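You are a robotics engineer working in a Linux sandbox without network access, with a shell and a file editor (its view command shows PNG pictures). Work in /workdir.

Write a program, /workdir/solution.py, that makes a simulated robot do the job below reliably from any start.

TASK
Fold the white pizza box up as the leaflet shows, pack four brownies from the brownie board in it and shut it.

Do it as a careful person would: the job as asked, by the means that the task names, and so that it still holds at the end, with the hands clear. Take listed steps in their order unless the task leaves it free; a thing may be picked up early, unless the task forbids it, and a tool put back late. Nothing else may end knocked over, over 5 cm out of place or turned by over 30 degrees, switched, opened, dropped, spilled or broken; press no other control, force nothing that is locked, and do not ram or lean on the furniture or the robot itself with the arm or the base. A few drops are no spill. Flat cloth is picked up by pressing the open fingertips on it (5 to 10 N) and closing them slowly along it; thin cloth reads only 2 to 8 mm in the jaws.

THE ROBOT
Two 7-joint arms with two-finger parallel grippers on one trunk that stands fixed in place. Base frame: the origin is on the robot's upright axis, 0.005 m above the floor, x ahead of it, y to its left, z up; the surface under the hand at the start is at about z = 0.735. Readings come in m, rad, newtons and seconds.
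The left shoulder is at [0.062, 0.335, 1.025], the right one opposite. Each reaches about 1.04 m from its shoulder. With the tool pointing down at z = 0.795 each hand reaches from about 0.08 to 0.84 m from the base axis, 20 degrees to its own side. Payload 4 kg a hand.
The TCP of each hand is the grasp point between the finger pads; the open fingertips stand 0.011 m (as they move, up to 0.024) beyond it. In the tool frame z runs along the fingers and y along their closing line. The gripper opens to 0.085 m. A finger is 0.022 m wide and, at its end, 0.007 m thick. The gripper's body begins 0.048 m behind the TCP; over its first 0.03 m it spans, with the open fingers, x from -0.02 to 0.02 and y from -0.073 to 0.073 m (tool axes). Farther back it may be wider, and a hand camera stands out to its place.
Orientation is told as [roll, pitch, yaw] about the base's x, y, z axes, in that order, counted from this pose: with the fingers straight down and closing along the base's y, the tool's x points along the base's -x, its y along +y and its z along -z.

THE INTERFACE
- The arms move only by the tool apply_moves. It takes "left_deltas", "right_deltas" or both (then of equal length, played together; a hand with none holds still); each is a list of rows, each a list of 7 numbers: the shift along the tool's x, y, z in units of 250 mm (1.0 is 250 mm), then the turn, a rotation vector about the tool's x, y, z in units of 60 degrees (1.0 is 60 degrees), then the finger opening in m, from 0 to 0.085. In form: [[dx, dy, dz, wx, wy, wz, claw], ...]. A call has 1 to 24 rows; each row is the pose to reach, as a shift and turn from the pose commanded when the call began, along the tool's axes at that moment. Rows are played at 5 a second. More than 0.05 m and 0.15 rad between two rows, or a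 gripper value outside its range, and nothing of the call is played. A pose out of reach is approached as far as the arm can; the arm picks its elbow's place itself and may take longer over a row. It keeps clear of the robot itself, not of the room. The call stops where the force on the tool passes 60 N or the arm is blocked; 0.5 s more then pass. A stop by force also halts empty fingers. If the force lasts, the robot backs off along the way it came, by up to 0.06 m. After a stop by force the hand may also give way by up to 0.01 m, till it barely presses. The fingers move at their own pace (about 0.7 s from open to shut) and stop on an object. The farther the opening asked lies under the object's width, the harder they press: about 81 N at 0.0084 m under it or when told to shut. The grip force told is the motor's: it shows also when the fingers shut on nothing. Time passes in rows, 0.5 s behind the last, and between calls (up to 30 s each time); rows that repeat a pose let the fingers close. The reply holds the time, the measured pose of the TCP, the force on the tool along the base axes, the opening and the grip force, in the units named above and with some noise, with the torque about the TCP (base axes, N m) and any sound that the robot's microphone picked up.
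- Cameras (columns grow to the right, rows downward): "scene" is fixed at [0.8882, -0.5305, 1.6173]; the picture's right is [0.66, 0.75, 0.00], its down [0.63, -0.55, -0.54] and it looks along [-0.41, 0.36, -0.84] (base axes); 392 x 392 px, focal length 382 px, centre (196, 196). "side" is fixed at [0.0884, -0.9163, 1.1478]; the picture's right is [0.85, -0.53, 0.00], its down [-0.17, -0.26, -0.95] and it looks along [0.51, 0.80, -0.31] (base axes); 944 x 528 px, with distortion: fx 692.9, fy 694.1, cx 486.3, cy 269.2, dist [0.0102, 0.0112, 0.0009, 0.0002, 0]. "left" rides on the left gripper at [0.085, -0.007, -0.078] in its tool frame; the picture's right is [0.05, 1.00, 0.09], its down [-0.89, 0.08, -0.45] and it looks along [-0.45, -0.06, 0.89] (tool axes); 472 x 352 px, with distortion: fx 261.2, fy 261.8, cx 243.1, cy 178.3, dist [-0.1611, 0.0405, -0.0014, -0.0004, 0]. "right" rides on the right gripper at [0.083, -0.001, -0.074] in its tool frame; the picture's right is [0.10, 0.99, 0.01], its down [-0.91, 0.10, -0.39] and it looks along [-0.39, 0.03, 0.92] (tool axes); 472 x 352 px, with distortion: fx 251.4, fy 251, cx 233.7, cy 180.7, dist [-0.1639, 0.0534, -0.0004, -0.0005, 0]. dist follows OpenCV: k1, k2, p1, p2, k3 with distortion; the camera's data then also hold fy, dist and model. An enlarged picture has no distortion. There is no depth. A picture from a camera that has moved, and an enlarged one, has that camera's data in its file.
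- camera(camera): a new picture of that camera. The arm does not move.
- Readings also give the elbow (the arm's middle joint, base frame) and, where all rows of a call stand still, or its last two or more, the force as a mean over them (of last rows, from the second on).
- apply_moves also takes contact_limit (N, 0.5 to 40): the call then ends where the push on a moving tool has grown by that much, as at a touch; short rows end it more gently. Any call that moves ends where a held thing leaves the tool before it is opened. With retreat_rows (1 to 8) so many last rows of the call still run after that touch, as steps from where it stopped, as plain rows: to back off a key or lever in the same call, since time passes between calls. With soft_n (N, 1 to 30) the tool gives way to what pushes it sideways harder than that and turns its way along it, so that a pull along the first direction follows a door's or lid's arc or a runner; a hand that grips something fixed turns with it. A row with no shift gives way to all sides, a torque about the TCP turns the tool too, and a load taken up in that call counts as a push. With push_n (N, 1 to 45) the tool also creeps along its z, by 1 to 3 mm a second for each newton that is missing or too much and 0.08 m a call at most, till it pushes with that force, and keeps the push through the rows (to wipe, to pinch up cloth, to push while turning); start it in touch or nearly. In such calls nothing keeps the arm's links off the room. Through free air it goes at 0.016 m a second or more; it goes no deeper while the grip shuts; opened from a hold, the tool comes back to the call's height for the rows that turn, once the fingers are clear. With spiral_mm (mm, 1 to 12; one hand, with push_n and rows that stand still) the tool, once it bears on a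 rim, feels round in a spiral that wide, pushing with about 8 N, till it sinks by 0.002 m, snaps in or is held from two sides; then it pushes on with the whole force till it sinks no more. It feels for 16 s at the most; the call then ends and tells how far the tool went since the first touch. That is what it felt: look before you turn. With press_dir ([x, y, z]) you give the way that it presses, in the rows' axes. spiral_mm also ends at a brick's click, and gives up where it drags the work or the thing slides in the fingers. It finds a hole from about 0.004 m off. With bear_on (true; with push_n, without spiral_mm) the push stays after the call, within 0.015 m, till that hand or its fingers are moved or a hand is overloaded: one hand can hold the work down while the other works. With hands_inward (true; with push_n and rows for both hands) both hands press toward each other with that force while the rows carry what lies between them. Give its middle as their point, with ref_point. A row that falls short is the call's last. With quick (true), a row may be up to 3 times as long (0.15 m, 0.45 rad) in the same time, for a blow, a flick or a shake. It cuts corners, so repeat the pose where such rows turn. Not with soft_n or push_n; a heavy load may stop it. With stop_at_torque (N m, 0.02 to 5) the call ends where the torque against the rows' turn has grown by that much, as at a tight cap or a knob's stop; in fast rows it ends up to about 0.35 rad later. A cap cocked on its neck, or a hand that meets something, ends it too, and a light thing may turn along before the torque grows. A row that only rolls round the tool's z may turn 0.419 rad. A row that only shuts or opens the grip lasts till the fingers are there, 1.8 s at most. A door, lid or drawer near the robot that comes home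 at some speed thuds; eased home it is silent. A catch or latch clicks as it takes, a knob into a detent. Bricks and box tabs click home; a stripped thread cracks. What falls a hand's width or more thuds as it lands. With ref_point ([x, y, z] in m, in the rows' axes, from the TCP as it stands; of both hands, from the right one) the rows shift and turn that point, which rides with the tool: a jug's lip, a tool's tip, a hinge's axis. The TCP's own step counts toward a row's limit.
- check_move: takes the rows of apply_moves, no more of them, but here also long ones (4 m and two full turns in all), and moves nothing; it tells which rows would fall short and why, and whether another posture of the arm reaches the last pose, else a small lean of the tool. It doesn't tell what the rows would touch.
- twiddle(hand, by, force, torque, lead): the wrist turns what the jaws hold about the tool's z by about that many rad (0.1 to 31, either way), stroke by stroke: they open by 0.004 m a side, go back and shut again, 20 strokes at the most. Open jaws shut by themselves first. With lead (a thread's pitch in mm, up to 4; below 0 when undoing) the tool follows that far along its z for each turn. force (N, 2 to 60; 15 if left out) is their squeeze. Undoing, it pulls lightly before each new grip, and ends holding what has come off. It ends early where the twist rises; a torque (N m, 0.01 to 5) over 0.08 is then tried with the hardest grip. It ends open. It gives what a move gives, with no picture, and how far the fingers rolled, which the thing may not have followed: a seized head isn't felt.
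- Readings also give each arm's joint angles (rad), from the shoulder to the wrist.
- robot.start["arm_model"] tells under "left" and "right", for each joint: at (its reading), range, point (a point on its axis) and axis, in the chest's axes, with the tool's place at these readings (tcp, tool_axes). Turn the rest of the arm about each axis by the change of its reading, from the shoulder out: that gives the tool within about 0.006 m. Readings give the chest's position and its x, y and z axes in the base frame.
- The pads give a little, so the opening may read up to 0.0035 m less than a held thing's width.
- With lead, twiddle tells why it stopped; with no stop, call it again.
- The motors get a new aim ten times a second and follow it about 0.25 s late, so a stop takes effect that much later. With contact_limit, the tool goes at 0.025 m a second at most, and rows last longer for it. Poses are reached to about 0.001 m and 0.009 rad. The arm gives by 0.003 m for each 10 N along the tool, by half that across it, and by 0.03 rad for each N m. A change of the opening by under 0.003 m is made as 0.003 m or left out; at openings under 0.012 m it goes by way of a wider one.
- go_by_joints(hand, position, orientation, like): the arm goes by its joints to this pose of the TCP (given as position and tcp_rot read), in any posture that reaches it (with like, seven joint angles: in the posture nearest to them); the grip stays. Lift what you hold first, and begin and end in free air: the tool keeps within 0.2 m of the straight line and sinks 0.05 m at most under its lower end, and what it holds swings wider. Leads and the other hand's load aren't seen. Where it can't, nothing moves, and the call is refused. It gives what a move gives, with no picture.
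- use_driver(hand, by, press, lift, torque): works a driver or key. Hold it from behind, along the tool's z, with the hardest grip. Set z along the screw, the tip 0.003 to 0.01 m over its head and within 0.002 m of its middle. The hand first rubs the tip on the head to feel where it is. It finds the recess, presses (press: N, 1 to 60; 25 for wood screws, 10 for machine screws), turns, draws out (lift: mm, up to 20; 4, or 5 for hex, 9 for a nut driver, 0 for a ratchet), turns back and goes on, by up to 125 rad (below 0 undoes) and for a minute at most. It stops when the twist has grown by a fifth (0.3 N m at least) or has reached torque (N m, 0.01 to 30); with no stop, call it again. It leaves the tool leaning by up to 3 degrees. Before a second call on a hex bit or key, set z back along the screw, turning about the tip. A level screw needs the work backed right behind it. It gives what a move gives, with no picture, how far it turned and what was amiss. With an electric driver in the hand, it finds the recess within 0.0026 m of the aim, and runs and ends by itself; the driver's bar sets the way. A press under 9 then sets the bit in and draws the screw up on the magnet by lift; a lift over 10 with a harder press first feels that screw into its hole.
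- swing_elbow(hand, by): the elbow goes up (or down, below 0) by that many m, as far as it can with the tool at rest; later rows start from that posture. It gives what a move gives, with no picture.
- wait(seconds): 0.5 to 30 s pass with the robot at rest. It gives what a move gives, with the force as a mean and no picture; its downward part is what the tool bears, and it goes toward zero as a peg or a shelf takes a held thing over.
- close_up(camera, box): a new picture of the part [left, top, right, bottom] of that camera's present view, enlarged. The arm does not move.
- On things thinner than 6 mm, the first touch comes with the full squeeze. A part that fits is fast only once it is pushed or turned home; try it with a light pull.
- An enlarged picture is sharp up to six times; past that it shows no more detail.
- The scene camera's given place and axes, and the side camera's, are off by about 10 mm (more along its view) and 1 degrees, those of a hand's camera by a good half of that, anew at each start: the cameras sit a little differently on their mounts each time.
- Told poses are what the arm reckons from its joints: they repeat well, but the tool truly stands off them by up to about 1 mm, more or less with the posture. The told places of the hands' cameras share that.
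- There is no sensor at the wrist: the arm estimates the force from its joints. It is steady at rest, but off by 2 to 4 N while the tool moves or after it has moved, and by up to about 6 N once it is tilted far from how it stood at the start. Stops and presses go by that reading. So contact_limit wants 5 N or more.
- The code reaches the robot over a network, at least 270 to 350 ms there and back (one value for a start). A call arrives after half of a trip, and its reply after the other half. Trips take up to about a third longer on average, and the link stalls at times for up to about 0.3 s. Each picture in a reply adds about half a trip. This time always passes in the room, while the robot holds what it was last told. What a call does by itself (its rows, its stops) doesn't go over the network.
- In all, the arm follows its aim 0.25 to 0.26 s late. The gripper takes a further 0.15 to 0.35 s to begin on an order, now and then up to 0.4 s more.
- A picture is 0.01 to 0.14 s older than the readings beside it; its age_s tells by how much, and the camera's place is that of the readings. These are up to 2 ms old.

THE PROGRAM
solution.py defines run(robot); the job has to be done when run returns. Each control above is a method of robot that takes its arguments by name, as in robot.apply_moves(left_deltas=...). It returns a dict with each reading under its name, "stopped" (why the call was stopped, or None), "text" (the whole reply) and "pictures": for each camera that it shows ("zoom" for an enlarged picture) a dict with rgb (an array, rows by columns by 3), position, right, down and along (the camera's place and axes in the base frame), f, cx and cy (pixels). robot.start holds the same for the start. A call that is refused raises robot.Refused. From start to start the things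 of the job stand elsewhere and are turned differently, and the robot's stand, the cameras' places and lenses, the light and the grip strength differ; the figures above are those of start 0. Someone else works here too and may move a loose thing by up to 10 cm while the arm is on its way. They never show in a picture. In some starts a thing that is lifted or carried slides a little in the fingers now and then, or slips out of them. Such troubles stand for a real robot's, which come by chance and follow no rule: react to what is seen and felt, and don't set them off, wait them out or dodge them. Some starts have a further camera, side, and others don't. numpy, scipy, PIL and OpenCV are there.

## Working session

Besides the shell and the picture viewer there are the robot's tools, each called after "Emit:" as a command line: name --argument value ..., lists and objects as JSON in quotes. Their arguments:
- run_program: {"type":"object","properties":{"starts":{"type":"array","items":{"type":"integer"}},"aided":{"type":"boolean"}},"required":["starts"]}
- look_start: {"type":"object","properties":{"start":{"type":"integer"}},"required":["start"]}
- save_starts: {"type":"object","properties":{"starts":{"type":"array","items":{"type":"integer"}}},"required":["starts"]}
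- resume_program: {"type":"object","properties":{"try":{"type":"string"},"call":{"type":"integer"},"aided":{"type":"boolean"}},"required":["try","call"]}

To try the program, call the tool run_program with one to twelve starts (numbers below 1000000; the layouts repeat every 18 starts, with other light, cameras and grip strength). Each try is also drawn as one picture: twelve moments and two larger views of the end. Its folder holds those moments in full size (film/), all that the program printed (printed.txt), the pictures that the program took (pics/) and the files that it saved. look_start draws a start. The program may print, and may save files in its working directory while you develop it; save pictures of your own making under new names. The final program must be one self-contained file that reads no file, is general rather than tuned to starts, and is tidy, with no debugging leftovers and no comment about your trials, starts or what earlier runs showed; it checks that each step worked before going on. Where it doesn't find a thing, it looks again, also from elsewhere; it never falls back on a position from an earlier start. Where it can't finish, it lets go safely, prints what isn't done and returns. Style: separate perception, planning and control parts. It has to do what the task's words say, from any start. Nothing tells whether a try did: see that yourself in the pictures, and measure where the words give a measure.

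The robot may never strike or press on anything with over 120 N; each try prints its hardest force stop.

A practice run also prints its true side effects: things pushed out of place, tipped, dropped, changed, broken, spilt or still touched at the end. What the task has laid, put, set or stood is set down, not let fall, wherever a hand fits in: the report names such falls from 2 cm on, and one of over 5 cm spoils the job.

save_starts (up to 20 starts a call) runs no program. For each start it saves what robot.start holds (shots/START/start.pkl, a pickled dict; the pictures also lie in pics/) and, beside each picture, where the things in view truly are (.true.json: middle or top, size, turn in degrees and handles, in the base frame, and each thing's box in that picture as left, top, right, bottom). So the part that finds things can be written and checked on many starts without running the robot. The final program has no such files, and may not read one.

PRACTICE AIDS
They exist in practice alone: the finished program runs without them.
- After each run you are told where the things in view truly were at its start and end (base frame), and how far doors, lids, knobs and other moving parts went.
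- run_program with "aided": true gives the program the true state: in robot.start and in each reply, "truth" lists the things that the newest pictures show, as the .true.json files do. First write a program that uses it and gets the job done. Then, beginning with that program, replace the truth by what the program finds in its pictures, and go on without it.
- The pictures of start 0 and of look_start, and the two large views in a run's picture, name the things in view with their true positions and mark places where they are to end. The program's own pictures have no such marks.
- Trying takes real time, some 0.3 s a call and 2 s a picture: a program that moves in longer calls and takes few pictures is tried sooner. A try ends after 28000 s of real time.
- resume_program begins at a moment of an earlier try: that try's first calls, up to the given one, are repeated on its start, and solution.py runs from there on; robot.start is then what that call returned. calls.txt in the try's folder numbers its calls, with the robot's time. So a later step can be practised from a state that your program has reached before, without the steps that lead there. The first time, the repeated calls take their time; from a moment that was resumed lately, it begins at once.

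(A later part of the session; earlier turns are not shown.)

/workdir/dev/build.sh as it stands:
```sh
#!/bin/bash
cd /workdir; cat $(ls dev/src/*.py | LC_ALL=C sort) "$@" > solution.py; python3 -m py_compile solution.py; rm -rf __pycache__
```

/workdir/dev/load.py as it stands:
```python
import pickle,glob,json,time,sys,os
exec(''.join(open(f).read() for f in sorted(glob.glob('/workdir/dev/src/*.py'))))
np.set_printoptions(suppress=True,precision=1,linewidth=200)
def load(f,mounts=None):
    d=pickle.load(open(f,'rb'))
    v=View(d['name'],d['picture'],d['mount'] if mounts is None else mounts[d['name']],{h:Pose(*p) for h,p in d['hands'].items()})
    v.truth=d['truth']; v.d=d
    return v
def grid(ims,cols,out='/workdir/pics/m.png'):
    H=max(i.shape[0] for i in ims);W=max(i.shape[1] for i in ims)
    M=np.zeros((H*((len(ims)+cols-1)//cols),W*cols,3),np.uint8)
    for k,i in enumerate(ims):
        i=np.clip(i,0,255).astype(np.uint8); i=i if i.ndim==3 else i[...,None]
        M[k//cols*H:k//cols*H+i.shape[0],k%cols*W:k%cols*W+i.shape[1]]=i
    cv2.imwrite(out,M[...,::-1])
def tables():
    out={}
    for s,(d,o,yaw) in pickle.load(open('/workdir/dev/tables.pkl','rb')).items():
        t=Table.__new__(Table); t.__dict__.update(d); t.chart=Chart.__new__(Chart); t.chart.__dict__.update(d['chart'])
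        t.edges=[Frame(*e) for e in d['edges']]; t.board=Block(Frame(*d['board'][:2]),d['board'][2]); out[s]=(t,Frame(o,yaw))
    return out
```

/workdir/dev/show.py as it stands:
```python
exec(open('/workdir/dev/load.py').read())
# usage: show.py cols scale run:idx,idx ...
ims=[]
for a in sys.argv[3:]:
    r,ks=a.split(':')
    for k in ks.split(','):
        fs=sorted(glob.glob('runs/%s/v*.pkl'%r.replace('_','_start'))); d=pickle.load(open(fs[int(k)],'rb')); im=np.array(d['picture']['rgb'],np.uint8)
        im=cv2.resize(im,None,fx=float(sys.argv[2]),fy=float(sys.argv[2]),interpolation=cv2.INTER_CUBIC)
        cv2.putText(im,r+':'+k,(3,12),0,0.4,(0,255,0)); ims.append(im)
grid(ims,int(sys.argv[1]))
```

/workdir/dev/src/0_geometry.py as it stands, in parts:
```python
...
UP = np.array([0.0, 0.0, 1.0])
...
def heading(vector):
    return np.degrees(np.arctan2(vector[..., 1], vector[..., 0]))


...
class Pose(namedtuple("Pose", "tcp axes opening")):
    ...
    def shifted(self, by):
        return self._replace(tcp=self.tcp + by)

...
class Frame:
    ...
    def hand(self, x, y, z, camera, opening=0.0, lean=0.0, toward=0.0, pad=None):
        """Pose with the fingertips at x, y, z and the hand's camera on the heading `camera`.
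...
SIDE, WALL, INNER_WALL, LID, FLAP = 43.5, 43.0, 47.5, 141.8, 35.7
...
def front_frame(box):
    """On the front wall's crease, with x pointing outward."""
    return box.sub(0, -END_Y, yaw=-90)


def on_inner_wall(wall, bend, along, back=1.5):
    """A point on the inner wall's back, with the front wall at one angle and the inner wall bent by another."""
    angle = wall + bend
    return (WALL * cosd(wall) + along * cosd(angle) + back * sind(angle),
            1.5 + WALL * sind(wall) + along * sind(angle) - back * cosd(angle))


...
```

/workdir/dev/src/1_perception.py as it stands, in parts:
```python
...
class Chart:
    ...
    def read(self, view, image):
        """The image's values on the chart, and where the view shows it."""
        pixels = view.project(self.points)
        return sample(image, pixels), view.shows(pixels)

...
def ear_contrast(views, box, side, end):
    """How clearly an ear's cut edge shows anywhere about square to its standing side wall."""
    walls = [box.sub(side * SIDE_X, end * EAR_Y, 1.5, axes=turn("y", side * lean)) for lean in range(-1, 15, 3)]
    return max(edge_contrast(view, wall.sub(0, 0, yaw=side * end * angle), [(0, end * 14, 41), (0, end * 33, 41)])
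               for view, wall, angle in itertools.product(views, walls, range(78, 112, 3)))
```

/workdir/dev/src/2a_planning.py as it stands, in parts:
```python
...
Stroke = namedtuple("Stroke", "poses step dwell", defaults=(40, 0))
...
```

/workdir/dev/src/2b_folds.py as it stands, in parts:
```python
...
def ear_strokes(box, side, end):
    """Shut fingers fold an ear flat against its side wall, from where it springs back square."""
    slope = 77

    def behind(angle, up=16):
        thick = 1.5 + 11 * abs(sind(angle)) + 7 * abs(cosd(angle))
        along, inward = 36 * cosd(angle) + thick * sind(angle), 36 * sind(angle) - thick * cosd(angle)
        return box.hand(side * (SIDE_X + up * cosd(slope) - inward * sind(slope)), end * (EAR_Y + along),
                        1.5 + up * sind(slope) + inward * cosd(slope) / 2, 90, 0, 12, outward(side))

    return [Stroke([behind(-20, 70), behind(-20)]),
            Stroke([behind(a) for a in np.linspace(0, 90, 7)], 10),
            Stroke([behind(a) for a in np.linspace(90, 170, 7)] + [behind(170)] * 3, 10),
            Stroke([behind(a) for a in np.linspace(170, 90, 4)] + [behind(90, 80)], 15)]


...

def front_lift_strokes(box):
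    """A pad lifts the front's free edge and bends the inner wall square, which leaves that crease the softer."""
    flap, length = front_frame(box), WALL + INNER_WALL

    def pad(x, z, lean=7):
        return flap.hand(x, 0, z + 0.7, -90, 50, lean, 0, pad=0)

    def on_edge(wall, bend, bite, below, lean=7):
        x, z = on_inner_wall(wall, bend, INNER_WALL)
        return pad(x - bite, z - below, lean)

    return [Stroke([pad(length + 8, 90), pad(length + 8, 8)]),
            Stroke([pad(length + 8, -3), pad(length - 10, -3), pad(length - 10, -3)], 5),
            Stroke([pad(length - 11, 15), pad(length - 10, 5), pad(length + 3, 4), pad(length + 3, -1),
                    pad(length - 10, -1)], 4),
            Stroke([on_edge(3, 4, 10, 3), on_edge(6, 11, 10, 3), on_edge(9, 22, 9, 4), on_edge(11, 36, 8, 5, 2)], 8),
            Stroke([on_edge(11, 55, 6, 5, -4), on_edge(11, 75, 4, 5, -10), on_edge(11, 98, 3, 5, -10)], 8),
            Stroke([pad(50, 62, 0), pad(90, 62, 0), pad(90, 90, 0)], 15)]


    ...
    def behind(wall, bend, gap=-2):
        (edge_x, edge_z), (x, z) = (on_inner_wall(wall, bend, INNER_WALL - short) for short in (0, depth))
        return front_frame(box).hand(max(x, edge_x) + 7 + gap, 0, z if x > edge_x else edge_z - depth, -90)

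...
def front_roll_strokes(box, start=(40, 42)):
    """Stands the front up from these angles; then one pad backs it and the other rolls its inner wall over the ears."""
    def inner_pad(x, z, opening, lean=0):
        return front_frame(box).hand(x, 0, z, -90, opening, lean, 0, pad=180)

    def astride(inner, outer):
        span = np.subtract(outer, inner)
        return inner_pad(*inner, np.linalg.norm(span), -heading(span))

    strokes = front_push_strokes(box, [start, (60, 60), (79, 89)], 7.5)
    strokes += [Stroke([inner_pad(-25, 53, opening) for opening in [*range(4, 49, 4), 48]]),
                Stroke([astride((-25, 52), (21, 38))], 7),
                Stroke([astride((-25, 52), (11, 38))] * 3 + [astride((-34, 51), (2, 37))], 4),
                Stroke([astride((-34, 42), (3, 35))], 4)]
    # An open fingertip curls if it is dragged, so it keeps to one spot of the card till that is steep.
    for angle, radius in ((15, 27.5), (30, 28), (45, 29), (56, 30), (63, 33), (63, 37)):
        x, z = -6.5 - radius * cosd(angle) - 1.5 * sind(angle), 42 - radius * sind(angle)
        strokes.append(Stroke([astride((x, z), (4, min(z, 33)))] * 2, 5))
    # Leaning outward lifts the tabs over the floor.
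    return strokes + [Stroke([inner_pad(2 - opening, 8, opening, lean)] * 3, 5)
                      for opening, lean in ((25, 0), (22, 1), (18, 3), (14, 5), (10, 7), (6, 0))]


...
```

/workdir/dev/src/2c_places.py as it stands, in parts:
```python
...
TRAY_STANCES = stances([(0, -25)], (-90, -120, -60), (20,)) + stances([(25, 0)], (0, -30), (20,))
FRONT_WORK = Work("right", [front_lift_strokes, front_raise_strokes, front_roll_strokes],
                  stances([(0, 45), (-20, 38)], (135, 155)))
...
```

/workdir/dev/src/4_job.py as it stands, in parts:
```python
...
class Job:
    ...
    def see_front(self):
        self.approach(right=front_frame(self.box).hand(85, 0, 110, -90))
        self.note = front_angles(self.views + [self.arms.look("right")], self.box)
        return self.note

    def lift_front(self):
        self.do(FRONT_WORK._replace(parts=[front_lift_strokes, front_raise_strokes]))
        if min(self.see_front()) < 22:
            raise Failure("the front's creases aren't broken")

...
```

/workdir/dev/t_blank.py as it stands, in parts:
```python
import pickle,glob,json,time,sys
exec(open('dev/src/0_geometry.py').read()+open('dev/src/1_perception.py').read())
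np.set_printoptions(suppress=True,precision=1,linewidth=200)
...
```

Emit:
resume_program --try "059_start2" --call 122 --aided true

```text
start 2: the program ran to its end; ended at 391 s after 52 calls; force stops 0; side effects: treat box is still touched; picture: runs/064_start2/film.png
truly, at the start (base frame, m): white pizza box middle [0.477, 0.198, 0.736], turned -92.0 degrees; brownie middle [0.445, -0.04, 0.761], turned -142.0 degrees; white pizza box inside top [0.479, 0.198, 0.737], turned -92.0 degrees; brownie middle [0.418, -0.147, 0.761], turned 60.0 degrees; brownie middle [0.503, -0.207, 0.761], turned -26.0 degrees; brownie middle [0.539, -0.077, 0.761], turned -102.0 degrees; brownie board middle [0.472, -0.126, 0.741], turned 67.0 degrees; white pizza box back wall middle [0.575, 0.194, 0.736], turned to -0.0 degrees (shut 90.0, open 0.0); white pizza box right side middle [0.473, 0.09, 0.736], turned to 0.0 degrees (shut 90.0, open 0.0); white pizza box right back ear middle [0.57, 0.086, 0.736], turned to 0.0 degrees (shut 90.0, open 0.0); box leaflet middle [0.759, -0.16, 0.867], turned -87.0 degrees; white pizza box front wall middle [0.379, 0.202, 0.736], turned to -0.0 degrees (shut 90.0, open 0.0); white pizza box left side middle [0.481, 0.306, 0.736], turned to 0.0 degrees (shut 90.0, open 0.0); white pizza box left back ear middle [0.579, 0.302, 0.736], turned to 0.0 degrees (shut 90.0, open 0.0); white pizza box lid middle [0.668, 0.191, 0.736], turned to 0.0 degrees (shut 90.0, open 0.0); white pizza box right front ear middle [0.372, 0.094, 0.736], turned to -0.0 degrees (shut 90.0, open 0.0)
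truly, at the end (base frame, m): white pizza box middle [0.418, 0.25, 0.736], turned -95.0 degrees; brownie middle [0.445, -0.04, 0.761], turned -142.0 degrees; white pizza box inside top [0.42, 0.25, 0.737], turned -95.0 degrees; brownie middle [0.418, -0.147, 0.761], turned 60.0 degrees; brownie middle [0.503, -0.207, 0.761], turned -26.0 degrees; brownie middle [0.539, -0.077, 0.761], turned -102.0 degrees; white pizza box left back ear middle [0.496, 0.308, 0.76], turned to 92.6 degrees (shut 90.0, open 0.0); white pizza box back wall middle [0.516, 0.241, 0.736], turned to 0.0 degrees (shut 90.0, open 0.0); white pizza box left side middle [0.426, 0.338, 0.758], turned to 83.9 degrees (shut 90.0, open 0.0); white pizza box right front ear middle [0.341, 0.193, 0.761], turned to 93.1 degrees (shut 90.0, open 0.0); white pizza box left front ear middle [0.352, 0.317, 0.76], turned to 92.9 degrees (shut 90.0, open 0.0); white pizza box right back ear middle [0.484, 0.178, 0.761], turned to 92.8 degrees (shut 90.0, open 0.0); white pizza box front wall middle [0.32, 0.258, 0.736], turned to -0.0 degrees (shut 90.0, open 0.0); white pizza box inner wall middle [0.28, 0.262, 0.756], turned to 1.0 degrees (shut 90.0, open 0.0); white pizza box wall top middle [0.297, 0.26, 0.739], turned to 46.1 degrees (shut 90.0, open 0.0); white pizza box right side middle [0.411, 0.161, 0.757], turned to 82.0 degrees (shut 90.0, open 0.0)
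truly, parts that move: white pizza box back wall turns from 90 (shut) to 0 (open) degrees: -0 at the start, -0 to -0 on the way, 0 at the end; white pizza box right side turns from 90 (shut) to 0 (open) degrees: 0 at the start, 0 to 82.1 on the way, 82 at the end; white pizza box right back ear turns from 90 (shut) to 0 (open) degrees: 0 at the start, 0 to 92.9 on the way, 92.8 at the end; white pizza box front wall turns from 90 (shut) to 0 (open) degrees: -0 at the start, -0 to 12.7 on the way, -0 at the end; white pizza box left side turns from 90 (shut) to 0 (open) degrees: 0 at the start, 0 to 83.9 on the way, 83.9 at the end; white pizza box left back ear turns from 90 (shut) to 0 (open) degrees: 0 at the start, 0 to 92.6 on the way, 92.6 at the end; white pizza box lid turns from 90 (shut) to 0 (open) degrees: 0 at the start, 0 to 0 on the way, -0 at the end; white pizza box right front ear turns from 90 (shut) to 0 (open) degrees: -0 at the start, -0 to 93.1 on the way, 93.1 at the end
c8 in(50 16) out(100 10) F(1,0) g0 FW0 WT0 IW0 E93 e(-0.9 -1.7 0.6 0.0)
c9 in(41 6) out(92 1) F(11,4) g5 FW0 WT0 IW0 E93 e(-0.9 -1.7 0.6 0.0)
c10 in(41 7) out(91 1) F(10,1) g5 FW0 WT1 IW1 E93 e(-0.9 -1.7 0.6 0.0)
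c11 in(25 44) out(76 43) F(9,1) g3 FW13 WT21 IW14 E93 e(-0.9 -0.7 0.6 0.0)
c12 in(-22 43) out(27 52) F(4,0) g1 FW9 WT92 IW11 E93 e(-0.9 -0.7 0.6 0.0)
c13 in(41 92) out(92 92) F(0,-3) g0 FW0 WT46 IW0 E93 e(-0.9 -0.7 0.6 0.0)
c14 in(100 19) out(100 19) F(1,0) g68 FW0 WT46 IW0 E93 e(-0.9 -0.7 0.6 0.0)
c15 in(45 50) out(45 50) F(4,-1) g69 FW11 WT85 IW7 E93 e(-0.9 -0.7 0.6 0.0)
c16 in(17 63) out(17 63) F(1,-2) g68 FW0 WT46 IW0 E93 e(-0.9 -0.7 0.6 0.0)
c17 in(-11 60) out(-11 60) F(1,-2) g68 FW0 WT46 IW0 E93 e(-0.9 -0.7 0.6 0.0)
c18 in(71 111) out(71 111) F(1,-2) g68 FW0 WT46 IW0 E93 e(-0.9 -0.7 0.6 0.0)
(np.float64(4.5), np.float64(40.5))
c32 in(102 31) out(102 31) F(0,0) g68 FW0 WT46 IW0 E93 e(-1.1 -0.7 0.6 -0.3)
c33 in(9 75) out(9 75) F(1,-1) g68 FW0 WT46 IW1 E93 e(-1.1 -0.7 0.6 -0.3)
c34 in(-24 54) out(-24 54) F(0,0) g68 FW0 WT46 IW1 E93 e(-1.1 -0.7 0.6 -0.3)
c35 in(-24 54) out(25 54) F(-1,-1) g0 FW0 WT46 IW1 E93 e(-1.1 -0.7 0.6 -0.3)
c36 in(-25 52) out(21 38) F(0,-2) g0 FW0 WT46 IW1 E93 e(-1.1 -0.7 0.6 -0.3)
c37 in(-33 52) out(3 38) F(2,-2) g0 FW0 WT46 IW1 E93 e(-1.1 -1.7 0.6 -0.3)
c38 in(-34 44) out(4 37) F(1,-3) g0 FW0 WT46 IW1 E93 e(-1.1 -1.7 0.6 -0.3)
c39 in(-34 36) out(5 34) F(0,0) g0 FW0 WT46 IW1 E93 e(-1.1 -1.7 0.6 -0.3)
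c40 in(-31 29) out(5 29) F(0,-1) g0 FW0 WT46 IW1 E93 e(-1.1 -1.7 0.6 -0.3)
c41 in(-27 22) out(5 23) F(-1,0) g0 FW0 WT46 IW1 E93 e(-1.1 -1.7 0.6 -0.3)
c42 in(-23 18) out(6 18) F(-1,0) g0 FW0 WT46 IW1 E93 e(-1.1 -1.7 0.6 -0.3)
c43 in(-23 13) out(6 14) F(-1,1) g0 FW0 WT46 IW1 E93 e(-1.1 -1.7 0.6 -0.3)
c44 in(-23 10) out(6 10) F(0,0) g0 FW0 WT46 IW1 E93 e(-1.1 -1.7 0.6 -0.3)
c45 in(-21 9) out(3 9) F(0,0) g0 FW0 WT46 IW1 E93 e(-1.1 -1.7 0.6 -0.3)
c46 in(-18 9) out(3 9) F(-1,-1) g0 FW0 WT46 IW1 E93 e(-1.1 -1.7 0.6 -0.3)
c47 in(-14 9) out(3 8) F(0,-1) g0 FW0 WT46 IW1 E93 e(-1.1 -1.7 0.6 -0.3)
c48 in(-10 9) out(3 8) F(-1,0) g0 FW0 WT46 IW1 E93 e(-1.1 -1.7 0.6 -0.3)
c49 in(-6 9) out(3 8) F(0,-1) g0 FW0 WT46 IW1 E93 e(-1.1 -1.7 0.6 -0.3)
c50 in(-2 8) out(3 8) F(0,-1) g0 FW0 WT46 IW1 E93 e(-1.1 -1.7 0.6 -0.3)
c51 in(-8 3) out(7 3) F(3,2) g0 FW0 WT46 IW1 E93 e(-1.1 -1.7 0.6 -0.3)
c52 in(-15 77) out(11 77) F(1,-2) g0 FW0 WT46 IW1 E93 e(-1.1 -1.7 0.6 -0.3)
```

```bash
cd /workdir && python3 - <<'E'
p='dev/src/2b_folds.py'; s=open(p).read()
a=s.index('def front_lift_strokes'); b=s.index('    strokes += [Stroke([inner_pad(-25, 53')
s=s[:a]+'''def behind_edge(wall, bend, depth):
    """Where an upright finger ends that touches the inner wall from behind and overlaps it by `depth`."""
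    (edge_x, edge_z), (x, z) = (on_inner_wall(wall, bend, INNER_WALL - short) for short in (0, depth))
    return (x, z) if x > edge_x else (edge_x, edge_z - depth)


def front_lift_strokes(box):
    """A pad lifts the front's free edge, takes it anew lower down, and breaks both creases alike."""
    flap, length = front_frame(box), WALL + INNER_WALL

    def pad(x, z, lean=7):
        return flap.hand(x, 0, z + 0.7, -90, 50, lean, 0, pad=0)

    def on_edge(wall, bend, bite, depth, lean):
        x, z = behind_edge(wall, bend, depth)
        return pad(x - bite, z, lean)

    lifting = [(3, 4, 10, 7), (6, 11, 10, 7), (9, 22, 9, 7), (13, 36, 7, 2), (19, 52, 5, -4), (28, 70, 3, -10)]
    raising = [(14, 40), (20, 55), (28, 70), (40, 80), (55, 83), (70, 84), (86, 84)]
    return [Stroke([pad(length + 8, 90), pad(length + 8, 8)]),
            Stroke([pad(length + 8, -3), pad(length - 10, -3), pad(length - 10, -3)], 5),
            Stroke([pad(length - 11, 15), pad(length - 10, 5), pad(length + 3, 4), pad(length + 3, -1),
                    pad(length - 10, -1)], 4),
            Stroke([on_edge(wall, bend, bite, 3.5, lean) for wall, bend, bite, lean in lifting], 8),
            Stroke([pad(35, 72, -5), pad(length, 72, -5), pad(length, 32, -5)], 20),
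            Stroke([on_edge(*angles, 2, 12, -5) for angles in raising], 8),
            Stroke([pad(-5, 72, 0), pad(70, 80, 0), pad(70, 110, 0)], 15)]


def front_roll_strokes(box, start=(40, 40)):
    """Stands the front up from these angles; then one pad backs it and the other rolls its inner wall over the ears."""
    def inner_pad(x, z, opening=0, lean=0):
        return front_frame(box).hand(x, 0, z, -90, opening, lean, 0, pad=180)

    def shut_behind(wall, bend, gap=-2):
        x, z = behind_edge(wall, bend, 7.5)
        return inner_pad(x + 7 + gap, z)

    def astride(inner, outer):
        span = np.subtract(outer, inner)
        return inner_pad(*inner, np.linalg.norm(span), -heading(span))

    ready = shut_behind(*start, gap=16)
    way = [*np.linspace(start, (60, 60), 3), (70, 75), (79, 89)]
    strokes = [Stroke([ready.shifted(55 * UP)] * 4 + [ready], 20), Stroke([shut_behind(*angles) for angles in way], 7)]
'''+s[b:]
open(p,'w').write(s)
p='dev/src/2c_places.py'; s=open(p).read()
s=s.replace(''' front_raise_strokes,''','')
open(p,'w').write(s)
p='dev/src/4_job.py'; s=open(p).read()
s=s.replace(''', front_raise_strokes]''',']')
open(p,'w').write(s)
E
sed -i 's/each(j,front_lift_strokes(j.box)\[:3\]).*/A.play("right",front_lift_strokes(j.box)[:3]); each(j,front_lift_strokes(j.box)[3:])/' /tmp/front_code
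python3 dev/resume.py 059_2 32 "$(cat /tmp/front_code)"
```

```text
([419.5727346279407, 248.99738545862624, 733.8683311392058], -95.02254884322629)
```

Emit:
resume_program --try "059_start2" --call 122 --aided true

```text
start 2: the program ran to its end; ended at 388 s after 49 calls; force stops 0; side effects: treat box is still touched; picture: runs/065_start2/film.png
truly, at the start (base frame, m): white pizza box middle [0.477, 0.198, 0.736], turned -92.0 degrees; brownie middle [0.445, -0.04, 0.761], turned -142.0 degrees; white pizza box inside top [0.479, 0.198, 0.737], turned -92.0 degrees; brownie middle [0.418, -0.147, 0.761], turned 60.0 degrees; brownie middle [0.503, -0.207, 0.761], turned -26.0 degrees; brownie middle [0.539, -0.077, 0.761], turned -102.0 degrees; brownie board middle [0.472, -0.126, 0.741], turned 67.0 degrees; white pizza box back wall middle [0.575, 0.194, 0.736], turned to -0.0 degrees (shut 90.0, open 0.0); white pizza box right side middle [0.473, 0.09, 0.736], turned to 0.0 degrees (shut 90.0, open 0.0); white pizza box right back ear middle [0.57, 0.086, 0.736], turned to 0.0 degrees (shut 90.0, open 0.0); box leaflet middle [0.759, -0.16, 0.867], turned -87.0 degrees; white pizza box front wall middle [0.379, 0.202, 0.736], turned to -0.0 degrees (shut 90.0, open 0.0); white pizza box left side middle [0.481, 0.306, 0.736], turned to 0.0 degrees (shut 90.0, open 0.0); white pizza box left back ear middle [0.579, 0.302, 0.736], turned to 0.0 degrees (shut 90.0, open 0.0); white pizza box lid middle [0.668, 0.191, 0.736], turned to 0.0 degrees (shut 90.0, open 0.0); white pizza box right front ear middle [0.372, 0.094, 0.736], turned to -0.0 degrees (shut 90.0, open 0.0)
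truly, at the end (base frame, m): white pizza box middle [0.418, 0.25, 0.736], turned -95.0 degrees; brownie middle [0.445, -0.04, 0.761], turned -142.0 degrees; white pizza box inside top [0.42, 0.249, 0.737], turned -95.0 degrees; brownie middle [0.418, -0.147, 0.761], turned 60.0 degrees; brownie middle [0.503, -0.207, 0.761], turned -26.0 degrees; brownie middle [0.539, -0.077, 0.761], turned -102.0 degrees; white pizza box left back ear middle [0.496, 0.306, 0.758], turned to 92.6 degrees (shut 90.0, open 0.0); white pizza box wall top middle [0.345, 0.256, 0.78], turned to 80.5 degrees (shut 90.0, open 0.0); white pizza box back wall middle [0.516, 0.241, 0.736], turned to 0.0 degrees (shut 90.0, open 0.0); white pizza box left side middle [0.426, 0.336, 0.758], turned to 89.2 degrees (shut 90.0, open 0.0); white pizza box inner wall middle [0.349, 0.255, 0.759], turned to 98.4 degrees (shut 90.0, open 0.0); white pizza box front wall middle [0.342, 0.256, 0.758], turned to 89.4 degrees (shut 90.0, open 0.0); white pizza box right front ear middle [0.34, 0.196, 0.758], turned to 89.5 degrees (shut 90.0, open 0.0); white pizza box left front ear middle [0.35, 0.315, 0.758], turned to 89.5 degrees (shut 90.0, open 0.0); white pizza box right back ear middle [0.485, 0.181, 0.758], turned to 92.8 degrees (shut 90.0, open 0.0); white pizza box right side middle [0.411, 0.163, 0.758], turned to 88.6 degrees (shut 90.0, open 0.0)
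truly, parts that move: white pizza box back wall turns from 90 (shut) to 0 (open) degrees: -0 at the start, -0 to -0 on the way, 0 at the end; white pizza box right side turns from 90 (shut) to 0 (open) degrees: 0 at the start, 0 to 91.9 on the way, 88.6 at the end; white pizza box right back ear turns from 90 (shut) to 0 (open) degrees: 0 at the start, 0 to 92.9 on the way, 92.8 at the end; white pizza box front wall turns from 90 (shut) to 0 (open) degrees: -0 at the start, -0 to 90.4 on the way, 89.4 at the end; white pizza box left side turns from 90 (shut) to 0 (open) degrees: 0 at the start, 0 to 90.9 on the way, 89.2 at the end; white pizza box left back ear turns from 90 (shut) to 0 (open) degrees: 0 at the start, 0 to 92.6 on the way, 92.6 at the end; white pizza box lid turns from 90 (shut) to 0 (open) degrees: 0 at the start, 0 to 0 on the way, -0 at the end; white pizza box right front ear turns from 90 (shut) to 0 (open) degrees: -0 at the start, -0 to 107.7 on the way, 89.5 at the end
c11 in(-16 59) out(33 68) F(4,-1) g1 FW29 WT59 IW13 E93 e(-0.9 -0.7 0.6 0.0)
c12 in(42 29) out(92 34) F(0,1) g0 FW8 WT27 IW0 E93 e(-0.9 -0.7 0.6 0.0)
c13 in(-83 49) out(-33 54) F(2,-1) g0 FW8 WT27 IW0 E93 e(-0.9 -0.7 0.6 0.0)
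c14 in(21 112) out(72 112) F(1,-2) g0 FW8 WT27 IW0 E93 e(-0.9 -0.7 0.6 0.0)
(np.float64(18.0), np.float64(10.5))
c28 in(108 30) out(108 30) F(0,0) g52 FW8 WT27 IW0 E93 e(-1.1 -0.5 0.6 -0.2)
c30 in(-24 56) out(-24 56) F(2,3) g52 FW71 WT84 IW10 E95 e(-1.1 -0.5 0.6 -0.2)
c31 in(-25 56) out(23 56) F(-1,2) g0 FW72 WT85 IW9 E95 e(-1.1 -0.5 0.6 -0.2)
c32 in(-24 54) out(22 40) F(-1,2) g1 FW70 WT87 IW10 E94 e(-1.1 -0.5 0.6 -0.2)
c33 in(-32 53) out(5 40) F(4,2) g1 FW85 WT77 IW7 E102 e(-1.1 -0.5 0.6 -0.2)
c34 in(-35 46) out(2 39) F(1,4) g1 FW90 WT82 IW9 E108 e(-1.1 -0.5 0.6 -0.2)
c35 in(-35 40) out(2 38) F(-1,6) g1 FW90 WT90 IW11 E107 e(-1.1 -0.5 0.6 -0.2)
c36 in(-34 39) out(2 39) F(1,13) g5 FW90 WT88 IW15 E106 e(-1.1 -0.5 0.6 -0.2)
c37 in(-31 37) out(2 36) F(1,19) g5 FW90 WT83 IW27 E105 e(-1.1 -0.5 0.6 -0.2)
c39 in(-27 19) out(2 19) F(-1,2) g2 FW90 WT97 IW44 E91 e(-1.0 -1.5 0.6 -0.2)
c40 in(-25 15) out(3 15) F(-1,3) g0 FW90 WT97 IW51 E90 e(-1.0 -1.5 0.6 -0.2)
c41 in(-25 12) out(3 12) F(-1,4) g0 FW90 WT98 IW53 E90 e(-1.0 -1.5 0.6 -0.2)
c42 in(-22 10) out(2 10) F(0,4) g2 FW90 WT98 IW58 E90 e(-1.0 -1.5 0.6 -0.2)
c43 in(-21 10) out(2 10) F(-1,4) g10 FW88 WT97 IW61 E90 e(-1.0 -1.5 0.6 -0.2)
c44 in(-20 11) out(2 9) F(-3,3) g27 FW88 WT92 IW67 E90 e(-1.0 -1.5 0.6 -0.2)
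c45 in(-15 11) out(2 9) F(-4,4) g26 FW88 WT80 IW87 E90 e(-1.0 -1.5 0.6 -0.2)
c46 in(-12 11) out(2 9) F(-5,3) g29 FW89 WT72 IW100 E90 e(-1.0 -1.5 0.6 -0.2)
c47 in(-7 11) out(2 11) F(-3,4) g24 FW90 WT71 IW109 E90 e(-1.0 -1.5 0.6 -0.2)
c48 in(-9 3) out(6 3) F(1,3) g0 FW90 WT80 IW99 E90 e(-1.0 -1.5 0.6 -0.2)
c49 in(-17 75) out(10 76) F(0,-2) g0 FW89 WT80 IW98 E90 e(-1.0 -1.5 0.6 -0.2)
```

```bash
cd /workdir && python3 - <<'E'
p='dev/src/2b_folds.py'; s=open(p).read()
a=s.index('def behind_edge'); b=s.index('    strokes += [Stroke([inner_pad(-25, 53')
s=s[:a]+'''def behind_edge(wall, bend, overlap):
    """Where an upright finger ends that touches the inner wall from behind."""
    (edge_x, edge_z), (x, z) = (on_inner_wall(wall, bend, INNER_WALL - short) for short in (0, overlap))
    return (x, z) if x > edge_x else (edge_x, edge_z - overlap)


def front_lift_strokes(box):
    """A pad lifts the front's free edge and breaks its creases, that of the inner wall the more."""
    flap, length = front_frame(box), WALL + INNER_WALL

    def pad(x, z, lean=7):
        return flap.hand(x, 0, z + 0.7, -90, 50, lean, 0, pad=0)

    def on_edge(wall, bend, bite, lean):
        x, z = behind_edge(wall, bend, 3.5)
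        return pad(x - bite, z, lean)

    way = [(3, 4, 10, 7), (6, 11, 10, 7), (9, 22, 9, 7), (13, 36, 7, 2), (19, 52, 5, -4), (28, 70, 3, -10),
           (34, 82, 3, -12)]
    return [Stroke([pad(length + 8, 90), pad(length + 8, 8)]),
            Stroke([pad(length + 8, -3), pad(length - 10, -3), pad(length - 10, -3)], 5),
            Stroke([pad(length - 11, 15), pad(length - 10, 5), pad(length + 3, 4), pad(length + 3, -1),
                    pad(length - 10, -1)], 4),
            Stroke([on_edge(*stage) for stage in way], 8),
            Stroke([pad(35, 75, -5), pad(80, 75, 0), pad(80, 110, 0)], 20)]


def front_roll_strokes(box, start=(12, 36)):
    """Stands the front up from these angles; then one pad backs it and the other rolls its inner wall over the ears."""
    def inner_pad(x, z, opening=0, lean=0):
        return front_frame(box).hand(x, 0, z, -90, opening, lean, 0, pad=180)

    def shut_behind(wall, bend, gap=-2, overlap=7.5):
        x, z = behind_edge(wall, bend, overlap)
        return inner_pad(x + 7 + gap, z)

    def astride(inner, outer):
        span = np.subtract(outer, inner)
        return inner_pad(*inner, np.linalg.norm(span), -heading(span))

    ready = shut_behind(*start, 16, 12)
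    way = [(start[0] + share * (79 - start[0]), bend) for share, bend in ((0.25, 58), (0.45, 74), (0.7, 83), (1, 89))]
    strokes = [Stroke([ready.shifted(55 * UP)] * 4 + [ready], 20),
               Stroke([shut_behind(*start, -4, 12)] + [shut_behind(*angles) for angles in way], 7),
'''+s[b:].replace('    strokes += [Stroke([inner_pad(-25, 53','               Stroke([inner_pad(-25, 53',1).replace('\n                Stroke([astride','\n               Stroke([astride')
s=s.replace('''    """Shut fingers fold an ear flat against its side wall, from where it springs back square."""
    slope = 77
''','''    """Shut fingers fold an ear far in, from where it springs back square, or to lean on the front wall."""
    slope, far = 77, 170 if end > 0 else 140
''').replace('''np.linspace(90, 170, 7)] + [behind(170)] * 3''','''np.linspace(90, far, 7)] + [behind(far)] * 3''').replace("np.linspace(170, 90, 4)","np.linspace(far, 90, 4)")
open(p,'w').write(s)
p='dev/src/1_perception.py'; s=open(p).read()
s=s.replace("range(78, 112, 3)","range(63, 112, 3)")
open(p,'w').write(s)
p='dev/src/4_job.py'; s=open(p).read()
s=s.replace('''        if min(self.see_front()) < 22:
''','''        wall, bend = self.see_front()
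        if on_inner_wall(wall, bend, INNER_WALL)[1] < 28 or bend < wall - 20:
''')
open(p,'w').write(s)
E
for s in 0 1 4; do echo == $s; sed -n '/slide .*/,$p' runs/059_start$s/log.txt | awk '/front_stands 1/{f=1} f' | cut -c1-130 | grep -v "^c[0-9]* t[0-9]* v[0-9]* locate [0-9.]* e([^)]*) $" | sed 's/e([^)]*)//' | head -75; done
```

```text
== 0
c180 t386 v40 front_stands 1.0  
c190 t409 v42 locate 1.00  IW=98 WT=80
c190 t409 v42 slide 461,41,735,-10  
c196 t420 v44 begin 2,2,35 gl0.99  
c203 t435 v44 play l w2.8 g36  L=81
c207 t444 v44 play l w40.0 g0  LF=8
c212 t453 v46 locate 0.99  BW=36 L=35
c218 t465 v48 begin 1,1,36 gl0.96  
c220 t469 v48 play l w2.8 g74  
c223 t481 v48 play l w24.8 g0  LF=5
c228 t495 v48 play l w5.5 g29  L=37 LLW=172
c229 t497 v48 play l w62.1 g0  
c233 t506 v50 locate 0.99  L=40 LLW=92
c239 t518 v52 begin 3,1,38 gl0.93  
c241 t521 v52 play l w2.8 g34  
c244 t532 v52 play l w24.8 g0  
c249 t547 v52 play l w5.5 g64  RLW=172
c250 t550 v52 play l w62.3 g0  
c255 t560 v54 locate 0.99  RLW=93
c261 t571 v56 begin 2,-1,35 gl0.90  
c263 t575 v56 play l w2.8 g75  L=38 LF=0
c266 t583 v56 play l w29.9 g0  BW=33 LF=48
c277 t598 v61 close_in (99,-291,22 y-25 s43.7/46 t0)(91,-271,22 y-26 s44.6/46 t0) d0.28 w0.00  
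PRINT c277 Trying again: the brownie isn't where it was.
c288 t614 v65 close_in (1,0,13 y2 s43.7/46 t0)(1,-1,13 y2 s43.7/46 t0) d0.51 w0.00  
c297 t628 v65 take sq9.9 f3.6 (2,-1,13 y0 s46.2/46 t0)  
c299 t630 v66 expect_held d0.65 f3.3 (2,-1,14 y0 s0.0/46 t0)  
c301 t635 v67 expect_held d0.63 f4.1 (2,-1,13 y0 s0.0/46 t0)  
c303 t638 v67 play r w36.3 g4  
c313 t654 v71 close_in (1,1,13 y0 s43.7/46 t0)(1,0,13 y-1 s42.8/46 t0) d0.46 w0.00  
c322 t668 v71 take sq9.9 f3.5 (1,0,13 y0 s46.2/46 t0)  
c324 t670 v72 expect_held d0.63 f4.2 (2,1,13 y0 s0.0/46 t0)  
c326 t675 v73 expect_held d0.68 f3.5 (2,0,13 y0 s0.0/46 t0)  
c328 t678 v73 play r w36.3 g3  
c338 t694 v77 close_in (0,1,13 y-2 s43.7/46 t0)(1,0,13 y0 s43.3/46 t0) d0.58 w0.00  
c347 t708 v77 take sq9.9 f3.9 (2,0,13 y0 s46.2/46 t0)  
c349 t710 v78 expect_held d0.64 f3.5 (2,-1,14 y0 s0.0/46 t0)  
c351 t714 v79 expect_held d0.50 f3.7 (2,0,13 y0 s0.0/46 t0)  
c353 t718 v79 play r w36.3 g4  
c361 t730 v82 close_in (-3,24,13 y0 s51.9/46 t0)(1,0,13 y-1 s43.3/46 t0) d0.44 w0.02  
PRINT c361 Trying again: the brownie isn't where it was.
c370 t744 v85 close_in (-3,25,13 y0 s51.5/46 t0)(-15,43,13 y0 s44.2/46 t0) d-0.00 w0.00  
PRINT c370 Trying again: the brownie isn't where it was.
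c379 t757 v88 close_in (-7,28,13 y-1 s46.0/46 t0)(9,43,13 y0 s42.8/46 t0) d0.13 w0.00  
PRINT c379 Trying again: the brownie isn't where it was.
c388 t770 v91 close_in (-2,24,13 y-1 s51.5/46 t0)(1,0,13 y0 s43.3/46 t0) d0.46 w0.04  
PRINT c388 Trying again: the brownie isn't where it was.
c397 t784 v94 close_in (-3,24,13 y0 s51.5/46 t0)(1,0,13 y0 s43.7/46 t0) d0.45 w0.01  
PRINT c397 Trying again: the brownie isn't where it was.
c406 t799 v97 close_in (-4,24,13 y0 s51.9/46 t0)(0,7,13 y0 s42.8/46 t0) d0.42 w0.01  
PRINT c406 Trying again: the brownie isn't where it was.
PRINT c409 Stopped: not all four brownies are in the box. Not done: packing the brownies, shutting the box.
END BW=33 FW=90 IW=98 L=38 LBE=92 LF=48 LFE=89 LLW=92 LS=88 RBE=92 RFE=89 RLW=93 RS=88 WT=80
== 1
c203 t446 v46 front_stands 1.0  
c213 t471 v48 slide 478,190,740,-20  
c220 t485 v50 begin -2,1,31 gl0.87  
c227 t501 v50 play l w3.2 g23  L=82
c231 t510 v50 play l w40.0 g0  
c237 t522 v52 locate 1.00  L=36
c244 t536 v54 begin -2,0,31 gl0.97  
c246 t541 v54 play l w2.9 g24  
c249 t553 v54 play l w24.8 g0  
c254 t567 v54 play l w7.6 g8  LLW=162
c255 t570 v54 play l w62.3 g0  
c260 t580 v56 locate 1.00  L=42 LLW=85
c267 t594 v58 begin -1,0,30 gl0.92  
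c269 t598 v58 play l w3.2 g23  
c272 t610 v58 play l w24.8 g0  
c277 t624 v58 play l w8.6 g11  L=37 RLW=153
c278 t627 v58 play l w62.3 g0  
c284 t639 v60 locate 0.99  L=42 RLW=81
c291 t651 v62 begin -2,-1,34 gl0.80  BW=35
c293 t654 v62 play l w3.2 g24  
c296 t662 v62 play l w29.9 g0  BW=32 LF=48
c309 t682 v68 close_in (1,-1,13 y2 s41.9/45 t0)(-1,-3,13 y1 s41.0/45 t0) d0.56 w0.00  
c317 t693 v68 take sq6.9 f2.4 (-1,-3,13 y0 s44.0/45 t0)  
c319 t695 v69 expect_held d0.66 f1.7 (-1,-3,13 y0 s0.0/45 t0)  
c321 t701 v70 expect_held d0.42 f2.5 (0,-3,13 y0 s0.0/45 t0)  
c323 t705 v70 play r w37.1 g2  
c333 t718 v74 close_in (-1,-1,13 y1 s41.5/45 t0)(-1,-3,13 y-1 s41.0/45 t0) d0.56 w0.00  
c342 t733 v74 take sq9.4 f0.6 (-1,-3,13 y0 s44.0/45 t0)  
  ! c343 stopped in row 1 (right hand): the held thing left the tool; the commanded pose is now the measured one 
c345 t736 v75 expect_held d0.68 f0.7 (1,-1,12 y0 s0.0/45 t0)  
c347 t741 v76 expect_held d0.41 f0.7 (0,-2,12 y0 s0.0/45 t0)  
c349 t745 v76 play r w34.6 g2  
c359 t760 v80 close_in (0,1,13 y0 s41.5/45 t0)(-1,-1,13 y1 s41.0/45 t0) d0.69 w0.00  
c368 t775 v80 take sq10.5 f0.4 (0,-2,13 y0 s44.0/45 t0)  
  ! c369 stopped in row 1 (right hand): the held thing left the tool; the commanded pose is now the measured one 
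c371 t778 v81 expect_held d0.76 f0.4 (0,-2,12 y0 s0.0/45 t0)  
c373 t783 v82 expect_held d0.61 f0.7 (-1,-3,12 y0 s0.0/45 t0)  
c375 t786 v82 play r w33.8 g1  
c385 t800 v86 close_in (1,0,13 y0 s41.9/45 t0)(-1,-3,13 y0 s41.0/45 t0) d0.64 w0.00  
  ! c391 stopped in row 2 (right hand): the held thing left the tool; the commanded pose is now the measured one 
c395 t817 v86 take sq9.4 f3.4 (0,-3,13 y0 s44.0/45 t0)  
c397 t819 v87 expect_held d0.68 f3.3 (0,-3,12 y0 s0.0/45 t0)  
c399 t824 v88 expect_held d0.48 f2.6 (0,-2,12 y0 s0.0/45 t0)  
c401 t827 v88 play r w35.3 g6  
PRINT c414 Trying again: no brownie is found.
PRINT c427 Trying again: no brownie is found.
PRINT c440 Trying again: no brownie is found.
PRINT c453 Trying again: no brownie is found.
PRINT c466 Trying again: no brownie is found.
PRINT c479 Trying again: no brownie is found.
PRINT c481 Stopped: not all four brownies are in the box. Not done: packing the brownies, shutting the box.
END BW=32 FW=90 IW=98 L=42 LBE=92 LF=48 LFE=89 LLW=85 LS=88 RBE=95 RFE=89 RLW=81 RS=88 WT=81
== 4
c177 t384 v40 front_stands 1.0  
c187 t406 v42 slide 448,171,741,-30  
c194 t421 v44 begin -2,1,36 gl0.93  
c201 t436 v44 play l w2.8 g77  L=83
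c205 t445 v44 play l w40.0 g0  
c211 t457 v46 locate 0.95  L=37
c218 t471 v48 begin 0,0,33 gl0.98  
c220 t475 v48 play l w2.8 g77  
c223 t486 v48 play l w24.9 g0  
c228 t500 v48 play l w5.6 g64  LLW=172
c229 t502 v48 play l w62.4 g0  
c234 t512 v50 locate 0.95  L=41 LLW=91
c241 t526 v52 begin -3,-1,36 gl0.97  
c243 t529 v52 play l w2.8 g77  
c246 t541 v52 play l w24.9 g0  
c251 t555 v52 play l w5.6 g20  L=38 RLW=172
c252 t557 v52 play l w61.9 g0  
c257 t567 v54 locate 0.94  L=42 RLW=91
c263 t578 v56 begin 0,1,35 gl0.92  BW=36
c265 t581 v56 play l w2.8 g77  BW=33
c268 t589 v56 play l w30.0 g0  LF=49
c281 t608 v62 close_in (15,26,13 y0 s43.3/45 t0)(-6,42,13 y0 s41.0/45 t0) d0.09 w0.11  
PRINT c281 Trying again: the brownie isn't where it was.
c292 t627 v66 close_in (0,1,13 y-1 s42.8/45 t0)(0,0,13 y-1 s41.9/45 t0) d0.68 w0.00  
c300 t640 v66 take sq10.0 f2.5 (0,1,13 y0 s45.3/45 t0)  
c302 t643 v67 expect_held d0.74 f2.2 (0,0,13 y0 s0.0/45 t0)  
c304 t648 v68 expect_held d0.65 f2.4 (1,0,12 y0 s0.0/45 t0)  
c306 t651 v68 play r w34.7 g2  
c316 t669 v72 close_in (0,1,13 y-1 s42.4/45 t0)(0,0,13 y2 s42.8/45 t0) d0.67 w0.00  
c325 t683 v72 take sq10.6 f3.1 (1,-1,13 y0 s45.3/45 t0)  
c327 t685 v73 expect_held d0.82 f2.8 (0,0,13 y0 s0.0/45 t0)  
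c329 t691 v74 expect_held d0.61 f2.7 (0,-1,12 y0 s0.0/45 t0)  
  ! c330 stopped in row 4 (right hand): the held thing left the tool; the commanded pose is now the measured one 
c332 t696 v74 play r w34.7 g4  
c341 t711 v77 close_in (-12,-1,9 y27 s47.4/45 t1)(9,14,9 y2 s49.2/45 t1) d0.61 w0.00  
PRINT c341 Trying again: the brownie isn't where it was.
c350 t725 v80 close_in (-13,0,9 y27 s46.0/45 t1)(6,13,9 y0 s51.5/45 t1) d0.59 w0.02  
PRINT c350 Trying again: the brownie isn't where it was.
c361 t742 v84 close_in (0,1,13 y-1 s43.3/45 t0)(-1,1,13 y0 s41.9/45 t0) d0.63 w0.00  
c371 t759 v84 take sq10.0 f2.7 (1,1,13 y0 s45.3/45 t0)  
c373 t761 v85 expect_held d0.72 f2.3 (-1,1,12 y0 s0.0/45 t0)  
c375 t767 v86 expect_held d0.36 f2.1 (0,0,11 y0 s0.0/45 t0)  
c377 t770 v86 play r w35.3 g2  
c388 t788 v90 close_in (7,44,13 y-3 s41.0/45 t0)(-25,58,13 y9 s43.3/45 t0) d-0.07 w0.00  
PRINT c388 Trying again: the brownie isn't where it was.
c399 t805 v94 close_in (8,30,13 y-3 s41.0/45 t0)(-20,57,13 y3 s41.5/45 t0) d-0.08 w0.00  
PRINT c399 Trying again: the brownie isn't where it was.
c412 t825 v99 close_in (1,0,13 y-1 s41.0/45 t0)(0,1,13 y-2 s41.9/45 t0) d0.68 w0.00  
  ! c419 stopped in row 2 (right hand): the held thing left the tool; the commanded pose is now the measured one 
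c422 t840 v99 take sq10.7 f2.9 (-1,0,13 y0 s45.1/45 t0)  
c424 t842 v100 expect_held d0.75 f3.1 (-1,0,14 y0 s0.0/45 t0)  
c426 t847 v101 expect_held d0.43 f2.9 (0,-1,13 y0 s0.0/45 t1)  
c428 t850 v101 play r w34.7 g6  
PRINT c441 Trying again: no brownie is found.
PRINT c443 Stopped: not all four brownies are in the box. Not done: packing the brownies, shutting the box.
END BW=33 FW=89 IW=98 L=42 LBE=92 LF=49 LFE=89 LLW=91 LS=88 RBE=92 RFE=89 RLW=91 RS=88 WT=80
```

```bash
cd /workdir && cat dev/t_br.py | head -30; python3 dev/show.py 4 1 059_0:59,80,81,84 059_1:72,78,84,76 059_4:60,75,88,92
```

```text
exec(open('/workdir/dev/load.py').read())
def rebuild(run):
    fs=sorted(glob.glob('runs/%s/v*.pkl'%run))
    last=[pickle.load(open(f,'rb')) for f in fs[12:14]]
    mounts={d['name']:d['mount'] for d in last}
    views=[load(f,mounts) for f in fs[:12]]
    box=Frame(*last[0]['box'])
    t=Table(views,box); t.board=find_board(views[2:6],t)
    return fs,t
if __name__=='__main__':
  for run in ['050_start0','050_start1','050_start10']:
    fs,t=rebuild(run)
    for f in fs[34:46]:
        v=load(f); box=Frame(*v.d['box'])
        print(run,f[-8:],v.name,v.d['who'][:4],'clear %.2f'%v.clear.mean())
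        if v.name=='right' and 'sort_brownies' in v.d['who']:
            top = t.chart.height + BOARD_HEIGHT / 2 + BROWNIE_HEIGHT
            sp=dark_spots(v, v.eye - 230, v.eye + 230, top)
            print('   spots',box.local(sp)[:,:2].tolist())
            for b in find_brownies(v,t,box): print('   ',box.local(b.place.origin),b.size,darkness(v,b.place))
```

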